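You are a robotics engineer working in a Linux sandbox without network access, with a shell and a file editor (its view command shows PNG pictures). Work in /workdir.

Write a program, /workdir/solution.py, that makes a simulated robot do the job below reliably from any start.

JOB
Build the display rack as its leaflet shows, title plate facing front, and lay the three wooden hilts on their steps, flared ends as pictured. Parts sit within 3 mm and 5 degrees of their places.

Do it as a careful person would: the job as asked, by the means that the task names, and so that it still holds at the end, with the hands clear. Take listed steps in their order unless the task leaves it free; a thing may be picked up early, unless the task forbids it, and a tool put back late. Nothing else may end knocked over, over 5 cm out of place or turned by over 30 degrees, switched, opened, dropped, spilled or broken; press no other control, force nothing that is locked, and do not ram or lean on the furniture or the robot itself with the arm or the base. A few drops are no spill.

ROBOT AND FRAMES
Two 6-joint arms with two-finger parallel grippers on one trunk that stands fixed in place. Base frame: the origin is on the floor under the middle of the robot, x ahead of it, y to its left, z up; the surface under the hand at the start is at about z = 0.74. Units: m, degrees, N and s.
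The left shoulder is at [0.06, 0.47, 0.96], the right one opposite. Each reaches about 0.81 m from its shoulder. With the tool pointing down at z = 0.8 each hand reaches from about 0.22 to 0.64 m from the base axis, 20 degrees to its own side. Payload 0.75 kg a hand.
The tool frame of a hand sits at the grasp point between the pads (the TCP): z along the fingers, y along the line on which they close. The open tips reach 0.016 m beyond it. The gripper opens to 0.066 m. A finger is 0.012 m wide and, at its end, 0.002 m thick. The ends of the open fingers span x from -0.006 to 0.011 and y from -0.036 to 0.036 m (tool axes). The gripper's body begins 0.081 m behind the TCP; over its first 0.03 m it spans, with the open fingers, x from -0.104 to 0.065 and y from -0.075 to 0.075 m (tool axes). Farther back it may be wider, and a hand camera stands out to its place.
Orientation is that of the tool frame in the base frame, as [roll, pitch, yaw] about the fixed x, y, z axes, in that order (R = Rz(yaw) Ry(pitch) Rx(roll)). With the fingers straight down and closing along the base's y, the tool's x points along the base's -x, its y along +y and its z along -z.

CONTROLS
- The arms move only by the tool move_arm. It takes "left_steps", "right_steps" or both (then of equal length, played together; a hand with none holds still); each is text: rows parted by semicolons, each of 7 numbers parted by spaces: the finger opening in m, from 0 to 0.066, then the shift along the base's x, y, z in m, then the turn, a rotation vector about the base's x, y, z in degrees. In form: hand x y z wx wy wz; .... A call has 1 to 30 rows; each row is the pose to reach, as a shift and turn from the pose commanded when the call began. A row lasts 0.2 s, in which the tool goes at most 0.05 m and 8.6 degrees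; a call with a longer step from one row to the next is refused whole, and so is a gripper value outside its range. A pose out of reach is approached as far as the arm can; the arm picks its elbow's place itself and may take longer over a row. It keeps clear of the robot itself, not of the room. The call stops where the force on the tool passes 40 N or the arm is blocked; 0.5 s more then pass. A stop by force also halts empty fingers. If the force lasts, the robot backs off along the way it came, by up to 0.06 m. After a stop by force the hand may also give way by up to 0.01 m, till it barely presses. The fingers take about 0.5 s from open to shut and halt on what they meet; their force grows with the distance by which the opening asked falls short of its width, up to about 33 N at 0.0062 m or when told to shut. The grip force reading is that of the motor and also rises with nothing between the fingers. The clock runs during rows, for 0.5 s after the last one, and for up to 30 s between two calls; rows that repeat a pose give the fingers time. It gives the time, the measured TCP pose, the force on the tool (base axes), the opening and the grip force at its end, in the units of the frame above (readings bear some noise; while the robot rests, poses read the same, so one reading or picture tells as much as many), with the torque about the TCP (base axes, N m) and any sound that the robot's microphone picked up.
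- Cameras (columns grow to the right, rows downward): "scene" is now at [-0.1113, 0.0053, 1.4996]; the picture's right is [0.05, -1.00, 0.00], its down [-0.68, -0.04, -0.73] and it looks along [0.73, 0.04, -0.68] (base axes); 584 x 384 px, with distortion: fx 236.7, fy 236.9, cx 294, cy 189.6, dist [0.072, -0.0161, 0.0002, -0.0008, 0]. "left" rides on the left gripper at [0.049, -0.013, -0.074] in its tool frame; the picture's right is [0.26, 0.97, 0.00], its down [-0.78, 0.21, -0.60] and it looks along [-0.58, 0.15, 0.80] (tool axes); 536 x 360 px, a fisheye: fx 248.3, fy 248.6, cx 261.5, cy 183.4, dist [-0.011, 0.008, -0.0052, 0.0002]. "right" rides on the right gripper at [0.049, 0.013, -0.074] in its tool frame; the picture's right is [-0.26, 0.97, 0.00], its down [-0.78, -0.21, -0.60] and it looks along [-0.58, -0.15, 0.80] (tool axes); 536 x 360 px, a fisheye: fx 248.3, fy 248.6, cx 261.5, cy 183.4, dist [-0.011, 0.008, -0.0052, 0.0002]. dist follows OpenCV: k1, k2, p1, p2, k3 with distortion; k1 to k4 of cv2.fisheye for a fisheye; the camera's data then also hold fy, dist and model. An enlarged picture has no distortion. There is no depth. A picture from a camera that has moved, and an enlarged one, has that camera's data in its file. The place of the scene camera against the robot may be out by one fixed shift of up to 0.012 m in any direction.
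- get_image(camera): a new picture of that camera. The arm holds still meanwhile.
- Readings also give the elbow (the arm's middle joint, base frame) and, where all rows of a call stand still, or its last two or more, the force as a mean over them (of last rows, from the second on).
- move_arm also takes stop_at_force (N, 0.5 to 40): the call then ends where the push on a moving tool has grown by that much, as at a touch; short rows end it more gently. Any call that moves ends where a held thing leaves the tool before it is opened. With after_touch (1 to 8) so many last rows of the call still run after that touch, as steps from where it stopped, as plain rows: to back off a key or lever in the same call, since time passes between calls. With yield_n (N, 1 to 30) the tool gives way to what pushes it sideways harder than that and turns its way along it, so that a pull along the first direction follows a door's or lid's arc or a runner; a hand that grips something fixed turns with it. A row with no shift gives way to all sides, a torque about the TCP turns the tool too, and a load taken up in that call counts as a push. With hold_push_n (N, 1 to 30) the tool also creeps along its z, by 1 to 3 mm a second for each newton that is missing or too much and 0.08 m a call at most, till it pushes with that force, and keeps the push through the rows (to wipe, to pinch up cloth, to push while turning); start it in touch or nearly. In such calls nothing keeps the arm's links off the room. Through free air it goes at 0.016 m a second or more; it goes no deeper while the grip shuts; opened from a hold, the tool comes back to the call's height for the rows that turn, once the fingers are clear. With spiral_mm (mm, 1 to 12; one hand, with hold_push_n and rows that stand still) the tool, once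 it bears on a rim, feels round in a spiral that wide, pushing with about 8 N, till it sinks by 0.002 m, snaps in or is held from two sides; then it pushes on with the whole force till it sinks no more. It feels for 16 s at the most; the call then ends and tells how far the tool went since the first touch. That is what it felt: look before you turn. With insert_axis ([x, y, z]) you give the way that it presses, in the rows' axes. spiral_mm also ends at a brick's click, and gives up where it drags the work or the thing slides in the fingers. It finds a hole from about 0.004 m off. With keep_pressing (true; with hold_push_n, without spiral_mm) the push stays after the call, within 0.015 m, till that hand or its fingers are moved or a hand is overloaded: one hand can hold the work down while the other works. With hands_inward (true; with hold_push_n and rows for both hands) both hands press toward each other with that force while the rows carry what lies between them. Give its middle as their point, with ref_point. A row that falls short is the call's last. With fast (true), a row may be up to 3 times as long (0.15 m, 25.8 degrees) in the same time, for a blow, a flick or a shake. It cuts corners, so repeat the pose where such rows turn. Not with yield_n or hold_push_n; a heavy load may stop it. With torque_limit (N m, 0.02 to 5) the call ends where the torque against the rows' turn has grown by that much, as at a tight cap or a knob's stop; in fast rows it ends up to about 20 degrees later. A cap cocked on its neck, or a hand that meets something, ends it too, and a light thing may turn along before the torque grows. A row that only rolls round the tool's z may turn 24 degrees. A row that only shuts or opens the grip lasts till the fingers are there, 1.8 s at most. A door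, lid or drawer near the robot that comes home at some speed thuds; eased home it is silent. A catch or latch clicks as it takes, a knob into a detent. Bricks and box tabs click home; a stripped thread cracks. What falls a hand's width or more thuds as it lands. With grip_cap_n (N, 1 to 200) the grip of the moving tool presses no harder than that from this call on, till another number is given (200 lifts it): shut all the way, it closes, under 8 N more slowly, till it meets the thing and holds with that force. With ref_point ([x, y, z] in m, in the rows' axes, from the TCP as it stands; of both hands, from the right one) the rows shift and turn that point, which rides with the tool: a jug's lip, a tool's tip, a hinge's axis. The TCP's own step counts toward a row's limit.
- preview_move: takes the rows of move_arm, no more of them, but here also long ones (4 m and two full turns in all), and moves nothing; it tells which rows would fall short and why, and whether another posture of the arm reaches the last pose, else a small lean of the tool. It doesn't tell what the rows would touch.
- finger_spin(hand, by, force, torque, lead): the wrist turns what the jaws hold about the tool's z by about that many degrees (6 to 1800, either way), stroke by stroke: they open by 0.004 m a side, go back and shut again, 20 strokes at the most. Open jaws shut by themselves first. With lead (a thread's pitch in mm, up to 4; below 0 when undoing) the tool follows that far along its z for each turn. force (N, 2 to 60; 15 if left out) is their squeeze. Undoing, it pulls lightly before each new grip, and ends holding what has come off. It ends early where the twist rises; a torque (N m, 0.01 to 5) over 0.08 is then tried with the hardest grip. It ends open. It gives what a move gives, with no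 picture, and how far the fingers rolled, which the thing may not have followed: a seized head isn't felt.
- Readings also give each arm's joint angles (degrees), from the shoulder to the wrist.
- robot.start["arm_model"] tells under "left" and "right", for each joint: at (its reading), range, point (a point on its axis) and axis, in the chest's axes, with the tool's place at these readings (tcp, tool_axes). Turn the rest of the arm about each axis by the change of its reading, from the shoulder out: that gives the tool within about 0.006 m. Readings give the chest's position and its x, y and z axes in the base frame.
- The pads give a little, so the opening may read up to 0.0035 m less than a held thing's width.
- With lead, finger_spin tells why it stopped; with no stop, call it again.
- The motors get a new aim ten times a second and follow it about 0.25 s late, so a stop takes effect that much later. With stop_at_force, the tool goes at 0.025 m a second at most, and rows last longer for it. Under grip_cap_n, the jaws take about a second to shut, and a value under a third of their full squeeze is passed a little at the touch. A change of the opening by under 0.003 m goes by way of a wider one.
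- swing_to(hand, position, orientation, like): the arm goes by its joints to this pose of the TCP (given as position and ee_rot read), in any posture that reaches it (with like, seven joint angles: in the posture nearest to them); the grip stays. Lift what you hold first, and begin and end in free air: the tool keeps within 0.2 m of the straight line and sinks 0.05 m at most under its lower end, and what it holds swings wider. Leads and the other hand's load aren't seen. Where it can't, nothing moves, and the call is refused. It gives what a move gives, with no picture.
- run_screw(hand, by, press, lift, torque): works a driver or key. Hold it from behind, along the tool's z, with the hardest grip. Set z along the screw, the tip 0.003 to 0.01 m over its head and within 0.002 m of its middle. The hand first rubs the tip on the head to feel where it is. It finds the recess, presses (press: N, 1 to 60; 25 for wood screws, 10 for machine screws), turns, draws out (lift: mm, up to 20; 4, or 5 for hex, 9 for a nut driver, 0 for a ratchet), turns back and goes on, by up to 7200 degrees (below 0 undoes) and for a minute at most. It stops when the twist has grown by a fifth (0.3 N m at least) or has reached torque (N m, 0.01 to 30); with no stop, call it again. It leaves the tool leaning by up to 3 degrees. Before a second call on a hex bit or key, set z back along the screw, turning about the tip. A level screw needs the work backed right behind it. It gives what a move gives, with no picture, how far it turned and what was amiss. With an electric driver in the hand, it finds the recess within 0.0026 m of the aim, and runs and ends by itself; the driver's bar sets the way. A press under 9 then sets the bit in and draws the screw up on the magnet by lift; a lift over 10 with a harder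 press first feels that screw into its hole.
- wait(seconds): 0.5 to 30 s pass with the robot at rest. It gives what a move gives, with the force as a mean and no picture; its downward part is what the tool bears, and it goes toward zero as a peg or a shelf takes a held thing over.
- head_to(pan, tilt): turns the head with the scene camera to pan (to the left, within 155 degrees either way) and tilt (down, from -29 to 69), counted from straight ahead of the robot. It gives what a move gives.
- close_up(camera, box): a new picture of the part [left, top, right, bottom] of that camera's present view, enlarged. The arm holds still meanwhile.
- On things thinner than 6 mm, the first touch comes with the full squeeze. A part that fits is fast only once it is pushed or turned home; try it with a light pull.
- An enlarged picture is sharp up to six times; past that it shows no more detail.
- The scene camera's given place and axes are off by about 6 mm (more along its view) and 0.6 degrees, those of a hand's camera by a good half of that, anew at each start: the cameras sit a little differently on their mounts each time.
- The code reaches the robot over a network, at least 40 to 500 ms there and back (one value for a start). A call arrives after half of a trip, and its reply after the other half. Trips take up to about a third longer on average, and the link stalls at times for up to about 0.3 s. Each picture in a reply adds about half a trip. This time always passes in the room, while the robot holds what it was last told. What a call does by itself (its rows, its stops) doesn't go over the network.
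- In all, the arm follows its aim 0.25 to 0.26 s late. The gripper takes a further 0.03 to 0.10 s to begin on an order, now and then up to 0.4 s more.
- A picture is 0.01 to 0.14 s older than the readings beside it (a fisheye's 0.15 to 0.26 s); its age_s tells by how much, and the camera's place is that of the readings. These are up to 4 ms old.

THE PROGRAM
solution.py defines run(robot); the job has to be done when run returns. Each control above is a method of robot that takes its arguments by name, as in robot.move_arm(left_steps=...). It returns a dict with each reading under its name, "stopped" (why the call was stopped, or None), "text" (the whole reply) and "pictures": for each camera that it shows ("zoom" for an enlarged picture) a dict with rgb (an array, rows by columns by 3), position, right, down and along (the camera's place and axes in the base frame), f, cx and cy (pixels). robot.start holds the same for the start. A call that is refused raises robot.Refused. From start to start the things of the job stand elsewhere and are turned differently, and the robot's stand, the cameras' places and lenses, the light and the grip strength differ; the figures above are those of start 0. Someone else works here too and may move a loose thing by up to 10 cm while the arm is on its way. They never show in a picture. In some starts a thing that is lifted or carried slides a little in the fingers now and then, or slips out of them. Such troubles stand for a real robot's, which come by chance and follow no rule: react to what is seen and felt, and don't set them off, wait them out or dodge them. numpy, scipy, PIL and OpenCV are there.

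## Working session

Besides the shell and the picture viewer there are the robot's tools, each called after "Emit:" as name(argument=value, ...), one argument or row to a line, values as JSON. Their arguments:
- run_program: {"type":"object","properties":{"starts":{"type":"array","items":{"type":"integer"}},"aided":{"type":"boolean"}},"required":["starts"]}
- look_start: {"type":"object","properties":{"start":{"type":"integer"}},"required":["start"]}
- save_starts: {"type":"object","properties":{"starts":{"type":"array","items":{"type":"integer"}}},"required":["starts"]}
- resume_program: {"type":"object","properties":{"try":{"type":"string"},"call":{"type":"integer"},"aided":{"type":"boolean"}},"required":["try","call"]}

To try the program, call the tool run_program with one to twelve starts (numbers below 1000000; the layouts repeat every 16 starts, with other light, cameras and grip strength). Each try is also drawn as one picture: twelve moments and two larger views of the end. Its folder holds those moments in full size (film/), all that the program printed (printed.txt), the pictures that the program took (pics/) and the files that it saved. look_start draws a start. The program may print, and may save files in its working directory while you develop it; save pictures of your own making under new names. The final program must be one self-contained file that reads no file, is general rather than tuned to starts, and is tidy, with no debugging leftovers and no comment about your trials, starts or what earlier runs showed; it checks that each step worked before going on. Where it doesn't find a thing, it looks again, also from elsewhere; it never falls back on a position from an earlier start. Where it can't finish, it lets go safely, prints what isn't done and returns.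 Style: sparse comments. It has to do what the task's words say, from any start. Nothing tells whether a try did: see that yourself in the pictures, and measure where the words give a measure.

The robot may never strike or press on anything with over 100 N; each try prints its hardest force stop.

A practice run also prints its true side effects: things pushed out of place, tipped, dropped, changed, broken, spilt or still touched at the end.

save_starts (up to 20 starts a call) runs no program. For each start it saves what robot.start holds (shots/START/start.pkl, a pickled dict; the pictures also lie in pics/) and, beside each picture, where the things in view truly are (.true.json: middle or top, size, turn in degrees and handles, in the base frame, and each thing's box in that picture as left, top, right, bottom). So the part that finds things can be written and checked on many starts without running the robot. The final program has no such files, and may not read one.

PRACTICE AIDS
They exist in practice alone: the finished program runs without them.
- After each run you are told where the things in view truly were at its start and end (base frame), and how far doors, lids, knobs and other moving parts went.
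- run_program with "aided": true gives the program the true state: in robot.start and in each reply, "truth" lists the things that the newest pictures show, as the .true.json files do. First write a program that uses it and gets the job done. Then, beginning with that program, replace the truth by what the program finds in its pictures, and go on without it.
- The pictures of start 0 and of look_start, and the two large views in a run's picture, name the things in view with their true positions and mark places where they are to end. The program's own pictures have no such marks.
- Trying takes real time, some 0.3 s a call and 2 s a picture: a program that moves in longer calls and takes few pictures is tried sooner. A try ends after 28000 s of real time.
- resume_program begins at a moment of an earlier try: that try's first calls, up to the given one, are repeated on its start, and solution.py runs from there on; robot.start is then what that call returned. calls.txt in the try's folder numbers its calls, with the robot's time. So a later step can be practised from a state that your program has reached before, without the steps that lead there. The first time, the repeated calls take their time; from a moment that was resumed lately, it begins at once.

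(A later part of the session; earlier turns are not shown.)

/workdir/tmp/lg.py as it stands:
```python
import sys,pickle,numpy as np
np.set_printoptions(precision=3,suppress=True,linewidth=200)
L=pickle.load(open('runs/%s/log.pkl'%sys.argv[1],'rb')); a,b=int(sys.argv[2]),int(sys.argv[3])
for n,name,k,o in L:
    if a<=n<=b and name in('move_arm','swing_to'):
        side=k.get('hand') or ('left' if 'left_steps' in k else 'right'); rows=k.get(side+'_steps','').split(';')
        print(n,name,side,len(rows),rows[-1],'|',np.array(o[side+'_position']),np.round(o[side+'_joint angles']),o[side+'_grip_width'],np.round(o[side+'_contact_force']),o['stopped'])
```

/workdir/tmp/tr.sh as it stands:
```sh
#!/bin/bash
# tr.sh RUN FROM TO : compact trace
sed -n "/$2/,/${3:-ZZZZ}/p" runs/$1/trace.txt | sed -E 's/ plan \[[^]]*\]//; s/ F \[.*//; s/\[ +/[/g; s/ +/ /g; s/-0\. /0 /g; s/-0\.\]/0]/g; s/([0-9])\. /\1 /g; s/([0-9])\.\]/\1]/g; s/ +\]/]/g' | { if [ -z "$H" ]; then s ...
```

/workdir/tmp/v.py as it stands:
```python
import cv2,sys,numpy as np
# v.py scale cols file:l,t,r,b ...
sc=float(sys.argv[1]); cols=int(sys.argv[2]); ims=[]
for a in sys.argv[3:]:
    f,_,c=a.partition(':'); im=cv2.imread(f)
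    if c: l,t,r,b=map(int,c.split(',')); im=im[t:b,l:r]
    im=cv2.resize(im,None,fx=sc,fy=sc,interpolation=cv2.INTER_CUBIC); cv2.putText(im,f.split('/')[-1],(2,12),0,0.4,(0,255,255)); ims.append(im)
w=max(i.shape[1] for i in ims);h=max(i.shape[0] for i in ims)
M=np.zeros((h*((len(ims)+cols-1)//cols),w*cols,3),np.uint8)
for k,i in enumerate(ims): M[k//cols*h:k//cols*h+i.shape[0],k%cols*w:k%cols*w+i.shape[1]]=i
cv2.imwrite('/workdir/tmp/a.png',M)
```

View /workdir/runs/025_start42/film.png

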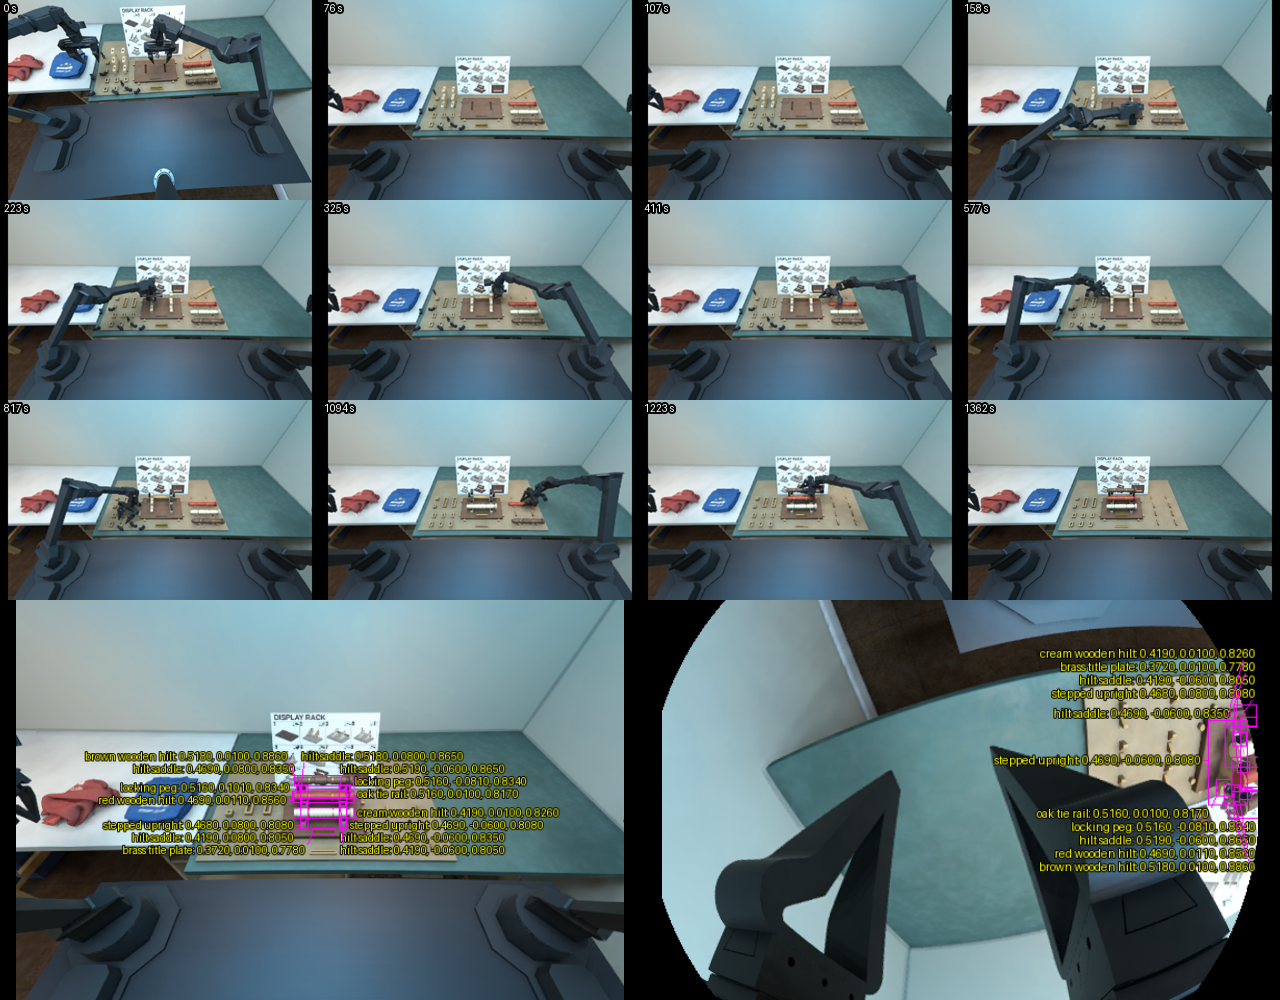

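```bash
cd /workdir; W=185 tmp/tr.sh 025_start44 '===== right saddle of step 2' '===== title plate' | grep -v "^ inch" | cut -c1-150 | head -150
```

```text
===== right saddle of step 2 432
-- state 432 right saddle of step 2 t=753
 look 435 l q0.65/303 cam [1.2 -0.6 -2.2] | saddle m0.56 0.56/81 [0.8 -1.2 -0.2 -1.3 0.8 2.3]
 hunt 27.5s {'thorough': True, 'enough': np.float64(0.6037786935550242)} [('saddle', np.float64(0.65), [76, 454, 12], 113)]
 NOT AS EXPECTED 0.5637786935550242
-- state 435 right saddle of step 2 t=770
 look 437 l q0.60/253 cam [1 1.7 -0.5] | saddle m0.15 0.25/64 [-3.5 -2.9 6.5 10.4 -1.2 3.7]
 hunt 20.2s {'thorough': True, 'enough': 0.5} [('saddle', np.float64(0.64), [132, 449, -6], 91)]
 NOT AS EXPECTED 0.14636046505381456
-- state 437 right saddle of step 2 t=805
 look 439 l q0.63/447 cam [0.7 -2 -0.9] | saddle m0.53 0.53/73 [-0.3 -0.3 -0.9 -0.3 -0.6 -0.8]
 hunt 22.9s {'thorough': True, 'enough': np.float64(0.5674839958909085)} [('saddle', np.float64(0.67), [87, 458, 4], 22)]
 NOT AS EXPECTED 0.5274839958909084
-- state 439 right saddle of step 2 t=835
 look 441 l q0.69/621 cam [0.7 -1.6 -0.6] | saddle m0.84 0.84/74 [-0.5 0.1 0.8 -0.4 -0.8 0.2]
 look 443 l q0.65/672 cam [0.3 0.5 -1.7] | saddle m0.73 0.73/107 [0 -0.1 -0.3 0.3 0.1 0]
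 close_on 443 left saddle tilt 1 az 18 camz -0.8 at [-14 0 7] w 16 centre [-6.3 398.3 15.8]
 closed 447 width 14.9 off [-1.3 0.16 -2.21 0.07 0.12 0.27]
 look 450 l q0.70/595 cam [0.9 -1.6 0.3] | saddle m0.72 0.72/121 [-0.9 -0.5 0.7 0.2 1 -0.8]
-- state 450 right saddle of step 2 t=877
 hand_over 450 [-75 48 132] tilt 27 az -101 camz -1.0
 look 453 l q0.77/688 cam [-0.8 -1.2 -0.3] | saddle m0.81 0.81/115 [-0.2 -0.1 -0.4 0.2 0 -0.2]
 look 455 r q0.74/581 cam [4.1 1.8 -0.8] | saddle m0.78 0.78/49 [0.3 1.2 0.3 -0.5 -1.5 1.5]
 look 457 r q0.72/594 cam [-1 -1.8 -0.1] | saddle m0.80 0.80/61 [0.2 0.1 -0.2 -0.2 1.4 0.1]
 close_on 457 right saddle tilt 35 az 101 camz -1.0 at [14 0 7] w 16 centre [-73.1 47.4 137]
 closed 461 width 14.9 off [-0.12 0.59 -0.44 0.27 -0.09 -0.01]
 look 466 r q0.74/603 cam [-0.2 -1.8 0.4] | saddle m0.82 0.82/76 [0.9 -0.2 -0.7 0.2 0.9 -0.7]
-- state 466 right saddle of step 2 t=915
 set_in 466 right saddle of step 2 right tilt 59 az 1 camz -0.9 [60 35 105 -90 47 -49]
 look 470 r q0.65/790 0.71/536 cam [1.1 -0.8 -0.3] | saddle m0.61 0.74/76 0.40/40 [0.2 0 -0.4 -0.3 0 0.2]
 look 474 r q0.67/829 0.70/647 cam [1.1 -0.7 1.2] | saddle m0.73 0.78/75 0.64/39 [0 0 0 0.1 0.2 0.1]
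 PUSH 477 h -4.5->-4.2 aim [0 0 0] err [0.1 -0.5 0] rot [-0.1 -0.3 0.2]
 look 481 r q0.64/802 0.70/690 cam [0.4 -0.3 0.6] | saddle m0.65 0.64/67 0.66/42 [-0.1 -0.2 0.3 -0.5 -0.3 -0.1]
 home 481 True [1.25 -0.01 -0.38 0.33 -1.23 0.47] w 14.9
 look 486 r q0.64/884 0.68/770 cam [0.1 -1 0.7] | saddle m0.64 0.69/55 0.60/56 [0.1 0.3 -0.9 0.4 -0.1 -0.3]
 result [1.3 0.22 -1.06 0.93 -1.12 0.35] merit 0.64
===== right saddle of step 1 486
-- state 486 right saddle of step 1 t=950
 look 491 l q0.66/551 cam [0.4 -0.4 -2.3] | saddle m0.70 0.70/80 [-1.3 -0.4 1.3 -0.9 0.8 -0.9]
 look 493 l q0.64/511 cam [0 -1.2 0.3] | saddle m0.68 0.68/98 [0.5 0 -0.1 0 -0.9 0.1]
 close_on 493 left saddle tilt 15 az 10 camz -0.9 at [0 0 5] w 16 centre [53.9 385 16.3]
 closed 497 width 14.9 off [0.19 -0.03 -0.96 -0.01 -0.17 0.09]
 look 500 l q0.60/540 cam [0.6 -1.2 0.2] | saddle m0.60 0.60/88 [0.7 0.4 2.9 -0.9 -6.3 2.1]
-- state 500 right saddle of step 1 t=982
 hand_over 500 [-78 54 128] tilt 30 az -114 camz -0.9
 look 503 l q0.75/641 cam [-1.5 -0.6 -0.5] | saddle m0.78 0.78/91 [0 -0.1 -0.2 0.7 0.5 -0.4]
 look 505 r q0.68/527 cam [1.4 2.7 -1.1] | saddle m0.58 0.58/49 [0 0 0.7 0.4 0.9 0]
 look 508 r q0.69/522 cam [-1.1 -0.3 0] | saddle m0.61 0.61/58 [-0.4 -0.2 0 -0.4 -0.4 0.3]
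 close_on 508 right saddle tilt 35 az 109 camz -0.3 at [14 0 7] w 16 centre [-75.2 53.1 133.8]
 closed 512 width 14.9 off [0.69 -0.11 2.56 0.36 -0.09 -0.01]
 TROUBLE 515 the left arm finds no clear way [14.9, 29.0]
-- state 515 right saddle of step 1 t=1016
 TROUBLE 515 the left arm finds no clear way [14.9, 29.0]
 put_down 515
-- state 520 right saddle of step 1 t=1031
 look 525 l q0.73/623 cam [0.5 0.8 -0.4] | saddle m0.76 0.76/63 [-1.1 0.2 2.5 -1.1 2.1 -0.3]
 look 527 l q0.69/601 cam [0.6 0.8 -1.4] | saddle m0.68 0.68/92 [0.2 0 -0.8 0.7 -0.3 0.1]
 close_on 527 left saddle tilt 15 az 114 camz -0.9 at [0 0 10] w 42 centre [-163.7 233.1 16.9]
 closed 531 width 40.9 off [-0.22 0.9 -1.38 0.01 0.29 0.01]
 look 534 l q0.74/626 cam [1.1 0.1 0.7] | saddle m0.67 0.67/99 [0.1 -1 0.3 -0.4 -0.8 0.1]
-- state 534 right saddle of step 1 t=1060
 put_down 534
-- state 539 right saddle of step 1 t=1071
 look 541 l q0.76/436 cam [-0.6 -0.3 -0.5] | saddle m0.85 0.85/64 [-1.9 -1 3.1 0.8 1.9 -0.3]
 look 543 l q0.74/471 cam [0.4 1.3 0] | saddle m0.78 0.78/80 [0 0 -0.4 -1.1 0.1 0]
 close_on 543 left saddle tilt 17 az -179 camz -0.9 at [14 0 7] w 16 centre [-65.8 274.7 17.9]
 closed 547 width 14.8 off [0.33 -0.63 0.12 0 0.01 0.07]
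 look 550 l q0.76/577 cam [-0.5 0.1 1] | saddle m0.76 0.76/101 [-0.5 0.3 0.4 0.5 -0.5 -0.8]
-- state 550 right saddle of step 1 t=1087
 hand_over 550 [-76 46 129] tilt 29 az -104 camz -0.9
 look 552 l q0.78/640 cam [-0.4 -1.1 0.3] | saddle m0.77 0.77/100 [0 0 -0.2 -0.8 0 -0.3]
 look 554 r q0.71/504 cam [-0.1 -0.1 -0.1] | saddle m0.69 0.69/50 [0.1 -1.9 0.4 0 -1.1 0.3]
 look 556 r q0.67/522 cam [-0.2 0.9 -0.6] | saddle m0.67 0.67/61 [-0.2 -0.2 0.4 0.1 -0.5 0]
 close_on 556 right saddle tilt 35 az 100 camz -0.3 at [-14 0 7] w 16 centre [-73.3 46.3 134.8]
 closed 560 width 14.8 off [-0.18 1.45 0.5 0.27 -0.15 0.22]
 look 565 r q0.70/555 cam [-0.5 -1 0.6] | saddle m0.65 0.65/64 [-0.4 0.2 1 0.4 0.6 0.3]
-- state 565 right saddle of step 1 t=1118
 set_in 565 right saddle of step 1 right tilt 45 az -1 camz -0.2 [62 32 106 -70 41 117]
 look 568 r q0.67/693 0.77/671 cam [-0.6 -0.5 0.5] | saddle m0.61 0.61/61 0.00/0 [-0.2 -0.1 -0.3 -0.6 0.2 -0.3]
 look 572 r q0.58/628 0.77/610 cam [0.3 -0.8 0.6] | saddle m0.57 0.57/62 0.00/0 [0.3 -0.1 0 0.3 -0.3 -0.1]
 PUSH 575 h -4.5->-4.2 aim [0 0 0] err [0.5 -0.7 0] rot [0.1 -0.9 0.4]
 look 579 r q0.54/548 0.77/625 cam [0.4 -0.5 0.8] | saddle m0.47 0.47/44 0.00/0 [-0.3 0.1 -0.1 -0.2 -0.9 0.3]
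 home 579 True [-5.38 0.31 -4.45 0.57 9.71 -1.04] w 14.8
 look 584 r q0.58/763 0.76/672 cam [0.5 -0.6 0.7] | saddle m0.56 0.56/55 0.00/0 [0.5 -0.5 0.2 -1.6 -1.7 0.3]
 result [-4.61 -0.37 -4.76 -1.08 7.85 -0.6] merit 0.56
-- state 584 right saddle of step 1 t=1142
 look 587 r q0.69/598 cam [0.3 -1.5 0] | saddle m0.82 0.82/64 [3.4 0.4 3.2 0.5 -4.4 1.3]
 look 589 r q0.69/521 cam [-0.7 -0.1 -2] | saddle m0.82 0.82/72 [0 -0.1 0.6 0.4 -0.7 0]
 close_on 589 right saddle tilt 12 az -1 camz -0.9 at [-14 0 7] w 16 centre [-37.1 -69.3 53.8]
 closed 593 width 14.9 off [-1.15 -0.45 -2.09 -0.09 0.4 -0.37]
 look 596 r q0.71/749 cam [-1 -2.6 1.7] | saddle m0.69 0.69/93 [0 -0.6 2.9 -0.3 -6.2 -1.7]
-- state 596 right saddle of step 1 t=1166
 set_in 596 right saddle of step 1 right tilt 8 az 3 camz -0.9 [49 34 88 -7 52 -127]
 look 599 r q0.72/648 0.79/796 cam [0 -0.1 -1.5] | saddle m0.73 0.73/91 0.00/0 [0.1 0.1 0 0 -0.2 0]
 look 603 r q0.67/542 0.80/754 cam [-0.3 -1.3 -0.8] | saddle m0.73 0.73/91 0.00/0 [0 0 -0.1 0.1 0.2 0.1]
 look 609 r q0.69/540 0.79/760 cam [0.3 -0.9 0.8] | saddle m0.74 0.74/91 0.00/0 [0 0 0 0.1 -0.2 0.1]
 PUSH 612 h -4.5->-4.4 aim [0 0 0] err [0.8 -0.7 0] rot [-0.1 0.3 0.3]
 look 616 r q0.66/502 0.80/722 cam [0.2 -0.4 0.4] | saddle m0.71 0.71/88 0.00/0 [-0.1 0.1 -0.3 0.2 0.1 0.1]
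 home 616 True [1.39 -0.01 0.73 -0.31 0.79 -0.03] w 14.8
 look 621 r q0.73/605 0.77/805 cam [-1.1 -1.1 -0.4] | saddle m0.81 0.85/63 0.61/16 [-0.2 0.7 -1.5 -0.1 -2.1 0]
 result [1.01 0.42 -0.4 0.16 -1.2 -0.12] merit 0.81
===== left saddle of step 3 621
-- state 621 left saddle of step 3 t=1192
 look 625 l q0.54/223 cam [-0.1 -0.7 -0.3] | saddle m0.12 0.21/87 [-0.2 -0.5 2.3 -4.6 -2.4 4.4]
 hunt 30.8s {'thorough': True, 'enough': 0.5} []
 NOT AS EXPECTED 0.12390315393507563
 search 625 saddle
 hunt 6.5s {} [('saddle', np.float64(0.86), [-148, -89, 15], 0), ('saddle', np.float64(0.84), [-149, 150, 15], 0)]
-- state 632 left saddle of step 3 t=1244
 look 634 l q0.76/378 cam [0.5 -0.8 -3.3] | saddle m0.87 0.87/85 [-0.8 -0.1 0.8 0 0.2 0.1]
 look 636 l q0.82/332 cam [-0.4 1.2 0.9] | saddle m0.88 0.88/97 [-0.1 0 0.1 -0.3 0.2 -0.2]
 close_on 636 left saddle tilt 45 az -90 camz -1.0 at [0 0 10] w 42 centre [-149.7 150.2 16.2]
 closed 640 width 40.8 off [0.13 -1.42 0.07 -0.22 -0.04 0.14]
 look 643 l q0.77/468 cam [-1.8 -0.4 1.6] | saddle m0.84 0.84/101 [-0.3 -0.6 0.5 -0.3 -0.1 0]
-- state 643 left saddle of step 3 t=1271
 set_in 643 left saddle of step 3 left tilt 45 az -90 camz -1.0 [31 47 63 50 54 98]
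 look 646 l q0.64/905 0.71/964 cam [-0.4 -1.5 0.2] | saddle m0.76 0.75/101 0.76/35 [0.2 0.2 1.2 -0.1 0.7 -0.2]
 look 650 l q0.65/838 0.70/927 cam [-1.4 -0.5 0.2] | saddle m0.75 0.79/102 0.64/35 [-0.1 0 -0.2 0.1 -0.2 0.2]
 PUSH 653 h -4.5->0.2 aim [0 0 0] err [0.6 -0.9 0] rot [0.1 0 0.5]
 STIR 654 h 0.3 err [3.5 -1.3 0]
 look 658 l q0.65/839 0.69/932 cam [-0.5 -0.4 0] | saddle m0.76 0.80/101 0.64/35 [0.1 0 0 0 -0.2 0.1]
 PUSH 661 h -4.5->-3.9 aim [0 0 0] err [-0.5 -1.5 0] rot [-0.1 -0.2 -0.3]
 look 665 l q0.66/785 0.68/917 cam [-0.8 -0.1 -0.4] | saddle m0.75 0.80/102 0.62/35 [0 0 0 -0.1 0 0]
 home 665 True [-0.31 -0.26 0.18 -1.4 -0.09 0.04] w 40.8
 look 670 l q0.66/864 0.69/970 cam [-0.7 -0.8 -0.7] | saddle m0.79 0.83/80 0.75/56 [0.2 2 -0.4 -0.1 0.6 0.2]
 result [-0.33 0.06 0.11 -0.48 0.45 0.18] merit 0.79
===== left saddle of step 2 670
-- state 670 left saddle of step 2 t=1308
 look 674 r q0.61/467 cam [0.1 2.2 -1.8] | saddle m0.69 0.69/52 [-1.2 0.2 0.3 0.7 0.3 -0.1]
 look 676 r q0.52/378 cam [-0.8 -0.7 -0.9] | saddle m0.62 0.62/69 [0.4 -0.1 0.6 0.4 -0.2 -0.5]
 close_on 676 right saddle tilt 30 az 178 camz -0.4 at [14 0 7] w 16 centre [-148.3 -89 16.2]
 closed 680 width 15.0 off [0.52 -0.77 -1 -0.06 -0.01 -0.06]
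 look 683 r q0.69/306 cam [-0.9 -2.8 0.5] | saddle m0.42 0.42/59 [-1 0 1.8 -0.5 -0.1 -0.3]
-- state 683 left saddle of step 2 t=1338
 set_in 683 left saddle of step 2 right tilt 56 az 4 camz 0.0 [65 52 65 -65 52 100]
 look 687 r q0.67/599 0.72/322 cam [-0.8 -0.6 -0.1] | saddle m0.42 0.42/66 0.00/0 [-6.8 -0.2 -0.3 0.4 -0.3 -0.4]
 look 691 r q0.59/573 0.66/371 cam [-0.5 -0.3 1.4] | saddle m0.47 0.47/61 0.00/0 [3.2 -0.2 -0.4 -1 0.8 -0.7]
 PUSH 694 h -4.5->-13.5 aim [0 0 0] err [-2.9 -3.1 0] rot [0.3 -0.6 -0.2]
 look 698 r q0.61/542 0.64/553 cam [0.9 -0.3 1.4] | saddle m0.58 0.58/35 0.00/0 [-0.2 0 -4.1 0 2.3 0.1]
 home 698 True [-1.82 -1.79 -6.94 -0.04 1.21 0.12] w 14.9
 look 703 r q0.67/650 0.64/623 cam [0.2 0.3 1.2] | saddle m0.46 0.46/43 0.00/0 [1.1 -0.5 -0.5 -1.8 3.3 -2.3]
 result [-1.18 -1.87 -7.23 -2.58 4.44 -2.19] merit 0.46
-- state 703 left saddle of step 2 t=1370
 look 708 l q0.59/1093 cam [1 1 -2.8] | saddle m0.47 0.47/64 [1 2.7 3.9 1.7 4.1 4.6]
 hunt 16.8s {'thorough': True, 'enough': np.float64(0.5530247629672154)} []
 look 710 l q0.57/964 cam [0.7 -0.5 0.1] | saddle m0.40 0.40/81 [0.1 -0.1 -1.3 -1.1 -0.9 1.1]
 close_on 710 left saddle tilt 14 az -3 camz -0.9 at [0 0 5] w 16 centre [16.7 70.5 81.3]
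 closed 714 width 18.3 off [2.03 -0.2 0.09 0.08 -0.16 -0.56]
 look 717 l q0.23/115 cam [0.1 -0.5 -0.5] | saddle m0.23 0.23/115 [0 0.3 3.9 1.3 7.1 1.1]
-- state 717 left saddle of step 2 t=1423
```

```bash
cd /workdir; rm -f tmp/a.png; R=runs/025_start44; ./py tmp/v.py 1 1 $R/o_0676.jpg $R/o_0683.jpg $R/o_0691.jpg $R/o_0703.jpg; ./py tmp/lg.py 025_start44 676 703 | cut -c1-200
```

```text
677 move_arm right 1 0.030000 -0.002071 0.002785 0.004959 1.427436 -1.449101 -0.572203 | [ 0.329 -0.127  0.79 ] [  42.   44.    0.   80.   22.   78. -146.] 0.0295 [ 7.  6. -4.] None
678 move_arm right 1 0.030000 -0.006661 -0.002960 -0.018500 -1.430396 1.263569 -0.453164 | [ 0.326 -0.127  0.784] [  42.   44.    0.   81.   22.   77. -146.] 0.0295 [ 1. -0.  2.] None
679 move_arm right 2 0.030000 -0.001181 -0.000249 -0.002981 -0.171838 -0.183276 0.244564 | [ 0.325 -0.126  0.781] [  43.   45.    0.   82.   22.   76. -146.] 0.0295 [ 2. -0.  2.] None
680 move_arm right 2 0.000000 0.000000 0.000000 0.000000 0.000000 0.000000 0.000000 | [ 0.325 -0.127  0.78 ] [  43.   45.    0.   82.   22.   76. -146.] 0.015 [ 1. -3.  5.] None
681 move_arm right 4 0.000000 0.006631 0.005502 0.037172 1.630225 -1.744506 0.054250 | [ 0.326 -0.126  0.803] [  43.   42.    0.   81.   22.   78. -145.] 0.0149 [ 1. -0. -4.] None
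682 move_arm right 5 0.000000 -0.000670 -0.000438 0.051772 0.344617 -0.226713 0.085891 | [ 0.327 -0.124  0.854] [  43.   37.    0.   80.   22.   84. -143.] 0.0149 [-0. -1. -5.] None
684 move_arm right 30 0.000000 0.015833 0.092525 0.081748 10.835223 -30.741280 -144.372336 | [ 0.344 -0.033  0.93 ] [ 71.  32.   0.  77. -41.  71.  45.] 0.0149 [ 1.  2. -3.] None
685 move_arm right 17 0.000000 0.112450 0.060771 -0.044414 36.866851 -16.661451 -20.213954 | [0.453 0.032 0.896] [ 65.  47.   0.  64. -62.  54.  94.] 0.0149 [ -5. -10.   1.] None
688 move_arm right 2 0.000000 0.007181 0.003725 -0.020802 0.317634 0.263273 0.170727 | [0.457 0.038 0.881] [ 65.  50.   0.  62. -63.  53.  95.] 0.0149 [ -7. -10.   6.] None
689 move_arm right 5 0.000000 -0.000784 -0.004522 -0.013321 -0.811171 0.400147 0.013711 | [0.458 0.04  0.879] [ 65.  50.   0.  63. -65.  52.  97.] 0.0149 [-6. -7.  8.] None
692 move_arm right 1 0.000000 -0.001683 -0.005285 -0.013630 0.000000 0.000000 -0.000000 | [0.457 0.036 0.869] [ 65.  50.   0.  65. -67.  51. 100.] 0.015 [-0.  2.  8.] None
693 move_arm right 1 0.000000 0.000466 -0.001516 -0.004627 0.000000 0.000000 -0.000000 | [0.456 0.036 0.866] [ 65.  50.   0.  65. -67.  51. 100.] 0.0149 [-3.  2. 10.] None
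694 move_arm right 3 0.000000 0.000582 -0.001505 -0.008474 0.000000 0.000000 0.000000 | [0.455 0.031 0.847] [ 65.  52.   0.  66. -68.  50. 102.] 0.0149 [-2.  3.  7.] None
695 move_arm right 1 0.000000 -0.005734 0.005053 0.001516 -0.074973 -0.405228 0.573914 | [0.455 0.031 0.847] [ 65.  52.   0.  66. -68.  50. 102.] 0.0149 [-1.  3.  6.] None
696 move_arm right 1 0.000000 -0.001231 0.005058 0.013485 0.902299 -1.001913 0.543384 | [0.455 0.031 0.847] [ 65.  52.   0.  67. -68.  50. 102.] 0.0149 [ 0. -0.  0.] None
699 move_arm right 1 0.000000 0.001119 0.000243 0.000387 -0.063880 -0.080553 0.018369 | [0.455 0.031 0.848] [ 65.  52.   0.  66. -68.  51. 102.] 0.0149 [-4. -7.  1.] None
700 move_arm right 2 0.024900 0.000000 0.000000 0.000000 0.000000 0.000000 0.000000 | [0.455 0.031 0.848] [ 65.  52.   0.  66. -68.  51. 102.] 0.025 [ 1.  1. -1.] None
701 move_arm right 4 0.024900 -0.042247 -0.003154 0.030237 0.688346 0.117725 -0.100733 | [0.417 0.028 0.87 ] [ 68.  46.   0.  73. -68.  53. 104.] 0.025 [ 4. 10. -4.] None
```

View /workdir/tmp/a.png

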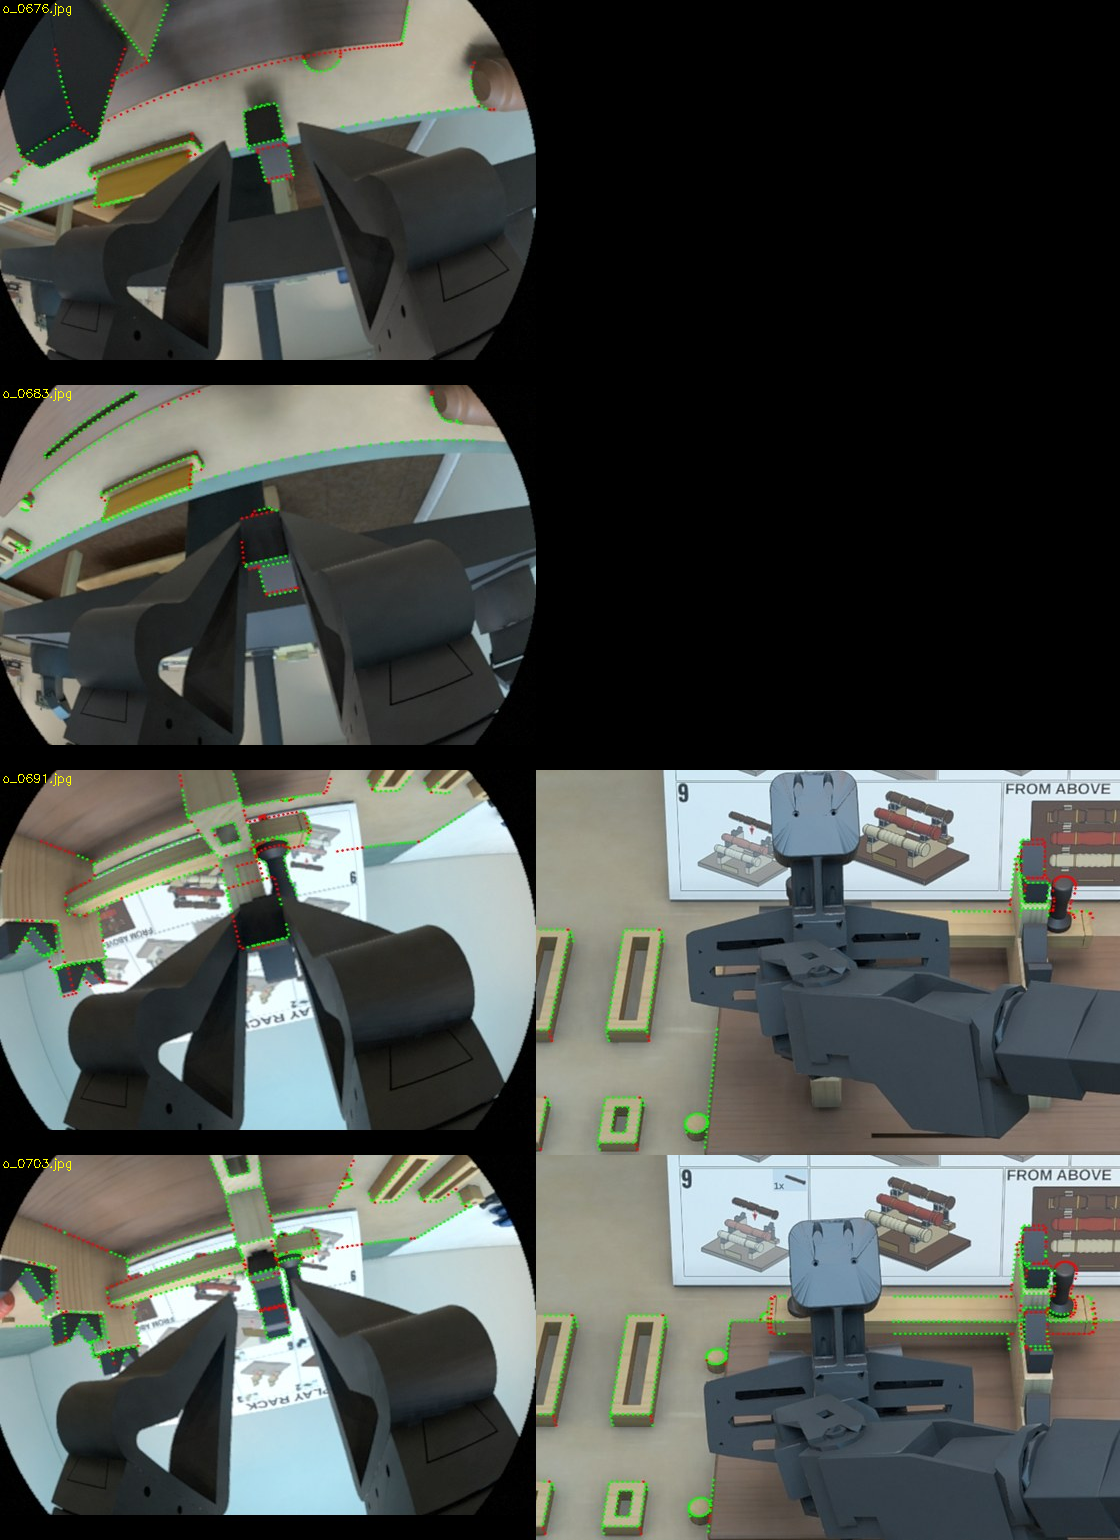

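```bash
cd /workdir; W=160 tmp/tr.sh 025_start35 '===== right saddle of step 3' '===== left saddle of step 3' | grep -v "^ inch\|^ look\|closed\|^-- " | cut -c1-130 | head -110
```

```text
===== right saddle of step 3 360
 close_on 366 right saddle tilt 45 az 38 camz -0.2 at [-14 0 7] w 16 centre [-165.3 105 16.6]
 set_in 373 right saddle of step 3 right tilt 45 az 1 camz -0.2 [46 55 47 -43 52 65]
 PUSH 389 h -4.5->-0.5 aim [0 0 0] err [0.9 1 0] rot [-0.4 0 0.2]
 STIR 390 h 0.8 err [0.6 2.1 0]
 PUSH 397 h -4.5->0.3 aim [0.1 0.7 0] err [0.3 2 0] rot [-0.1 -0.4 0.1]
 STIR 398 h 0.5 err [1 2.8 0]
 PUSH 405 h -4.5->-5.4 aim [0.6 -0.8 0] err [0.3 1.4 0] rot [0.3 0.2 0.3]
 home 409 True [1.17 -0.48 -0.67 0.73 -0.17 0.15] w 14.8
 result [0.75 -0.69 -0.44 -0.49 -0.13 -0.37] merit 0.85
===== right saddle of step 2 414
 close_on 420 left saddle tilt 29 az 134 camz -1.0 at [0 0 10] w 42 centre [-83.2 465.8 -3.6]
 hand_over 427 [-184 -17 138] tilt 63 az -112 camz -0.9
 close_on 433 right saddle tilt 64 az 114 camz -0.4 at [14 0 7] w 16 centre [-188.1 -22.1 138.7]
 set_in 442 right saddle of step 2 right tilt 45 az -0 camz -1.0 [48 54 56 -48 48 -107]
 TROUBLE 484 the saddle doesn't go in [14.8, 55.0]
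 hand_over 484 [-189 -18 141] tilt 69 az 41 camz -0.5
 close_on 490 left saddle tilt 67 az -97 camz -0.8 at [0 0 10] w 42 centre [-190.4 -17.1 144.9]
 hand_over 500 [-184 -16 139] tilt 69 az -111 camz -0.8
 close_on 506 right saddle tilt 69 az 115 camz -0.3 at [-14 0 7] w 16 centre [-184.5 -20.8 141.4]
 set_in 515 right saddle of step 2 right tilt 46 az -0 camz -1.0 [49 53 58 -51 47 -103]
 PUSH 526 h -4.5->-5.2 aim [0 0 0] err [-0.6 -0.7 0] rot [-0.9 0.7 0.4]
 home 530 True [-0.16 -0.52 1.48 -0.33 -1.28 0.63] w 14.8
 result [-0.28 -0.58 1.2 -0.36 -0.39 0.24] merit 0.73
===== right saddle of step 1 535
 close_on 541 left saddle tilt 29 az 96 camz -0.4 at [-14 0 7] w 16 centre [26.7 405.3 15.5]
 hand_over 548 [-194 -18 129] tilt 37 az -121 camz -0.4
 close_on 555 right saddle tilt 35 az 123 camz -1.0 at [14 0 7] w 16 centre [-194.6 -18.2 131.9]
 set_in 564 right saddle of step 1 right tilt 28 az 1 camz -1.0 [51 48 67 -30 51 -114]
 PUSH 575 h -4.5->-4.3 aim [0 0 0] err [1.1 0 0] rot [0.8 -1.4 0.1]
 STIR 581 h -8.1 err [0.3 2 0]
 STIR 586 h -8.2 err [0.5 1.6 0]
 home 589 False [0.27 0.37 1.72 -0.29 -0.61 -0.09] w 14.8
 PUSH 629 h -4.5->7.2 aim [1.9 -0.7 0] err [2.3 2.3 0] rot [0.8 -0.4 0.2]
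 STIR 630 h 1.1 err [5.8 0.9 0]
 TROUBLE 630 the saddle doesn't go in [14.8, 29.1]
 hand_over 630 [-191 -15 141] tilt 56 az 113 camz -0.9
 close_on 637 left saddle tilt 71 az -102 camz -0.7 at [14 0 7] w 16 centre [-192.5 -17.1 141.4]
 hand_over 646 [-177 -20 142] tilt 76 az -83 camz -0.5
 close_on 653 right saddle tilt 75 az 27 camz -0.3 at [-14 0 7] w 16 centre [-182 -23.5 144.5]
 set_in 662 right saddle of step 1 right tilt 15 az -1 camz -0.9 [47 54 51 -14 67 -129]
 PUSH 676 h -4.5->0.8 aim [0 0 0] err [0.5 1.2 0] rot [0.5 -0.8 -0.3]
 STIR 677 h -3.4 err [0.8 0.5 0]
 STIR 683 h -10.2 err [2.4 2.2 0]
 home 686 True [1.96 0.72 1.14 2.43 -4.64 -0.05] w 14.7
 result [1.55 0.45 1.04 1.41 -4.32 0.06] merit 0.80
 close_on 696 right saddle tilt 14 az 2 camz -0.9 at [-14 0 7] w 16 centre [-36.4 -69.4 54.6]
 set_in 702 right saddle of step 1 right tilt 12 az -12 camz -0.9 [47 58 41 -13 75 -131]
 STIR 708 h -8.0 err [2.1 1.7 0]
 STIR 713 h -7.5 err [2.5 2 0]
 home 716 False [1.37 -0.17 2.92 3.09 -4.76 -0.97] w 14.7
 PUSH 734 h -4.5->1.3 aim [0.1 0.7 0] err [1.3 1.3 0] rot [0.4 0.2 0.1]
 STIR 735 h -0.7 err [2.5 1 0]
 PUSH 742 h -4.5->0.7 aim [0.6 -0.8 0] err [2 1.6 0] rot [1.2 -1.1 0.4]
 STIR 743 h -0.7 err [2.2 -0.6 0]
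 PUSH 750 h -4.5->1.3 aim [-1.3 0.2 0] err [0.8 1.3 0] rot [-0.6 1.2 0.6]
 STIR 751 h -0.6 err [2.5 0.1 0]
 PUSH 758 h -4.5->-1.2 aim [1.3 0.8 0] err [1.1 0.2 0] rot [0.9 -0.6 0.4]
 STIR 759 h -1.7 err [2.5 0.9 0]
 STIR 765 h -9.3 err [2.8 2.1 0]
 STIR 770 h -7.9 err [3.4 1.9 0]
 home 773 False [2.45 0.31 3.34 3.18 -6.48 -0.84] w 14.7
 TROUBLE 773 the right arm can't get there in a straight line [14.7, 28.9]
 put_down 773
 close_on 784 left saddle tilt 15 az -51 camz -0.9 at [14 0 7] w 16 centre [-96.4 282.7 16.6]
 hand_over 791 [-189 -21 129] tilt 28 az -100 camz -1.0
 close_on 797 right saddle tilt 32 az 106 camz -1.0 at [-14 0 7] w 16 centre [-189.9 -22 133.9]
 set_in 806 right saddle of step 1 right tilt 44 az 1 camz -1.0 [55 46 78 -60 43 -86]
 PUSH 817 h -4.5->0.3 aim [0 0 0] err [1 1.1 0] rot [0.6 -0.4 0.5]
 STIR 818 h -3.7 err [-0.6 0.5 0]
 home 822 True [-0.05 -0.04 1.01 -0.18 -0.55 0.92] w 14.8
 result [0.36 0.06 0.24 -0.25 -0.05 0.66] merit 0.75
===== left saddle of step 3 827
```

```bash
cd /workdir; wc -l src/*.py; ls runs | tail -20
```

```text
   298 src/a_geom.py
   291 src/b_vision.py
    74 src/c_kin.py
   135 src/d_parts.py
   333 src/e_arm.py
   110 src/f_kinds.py
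   239 src/g_find.py
   353 src/h_plan.py
   512 src/i_job.py
  2345 total
020_start29
020_start34
020_start48
021_start22
021_start29
021_start34
021_start48
022_start22
022_start29
022_start34
022_start48
023_start22
023_start29
023_start34
023_start48
024_start3
025_start35
025_start37
025_start42
025_start44
```

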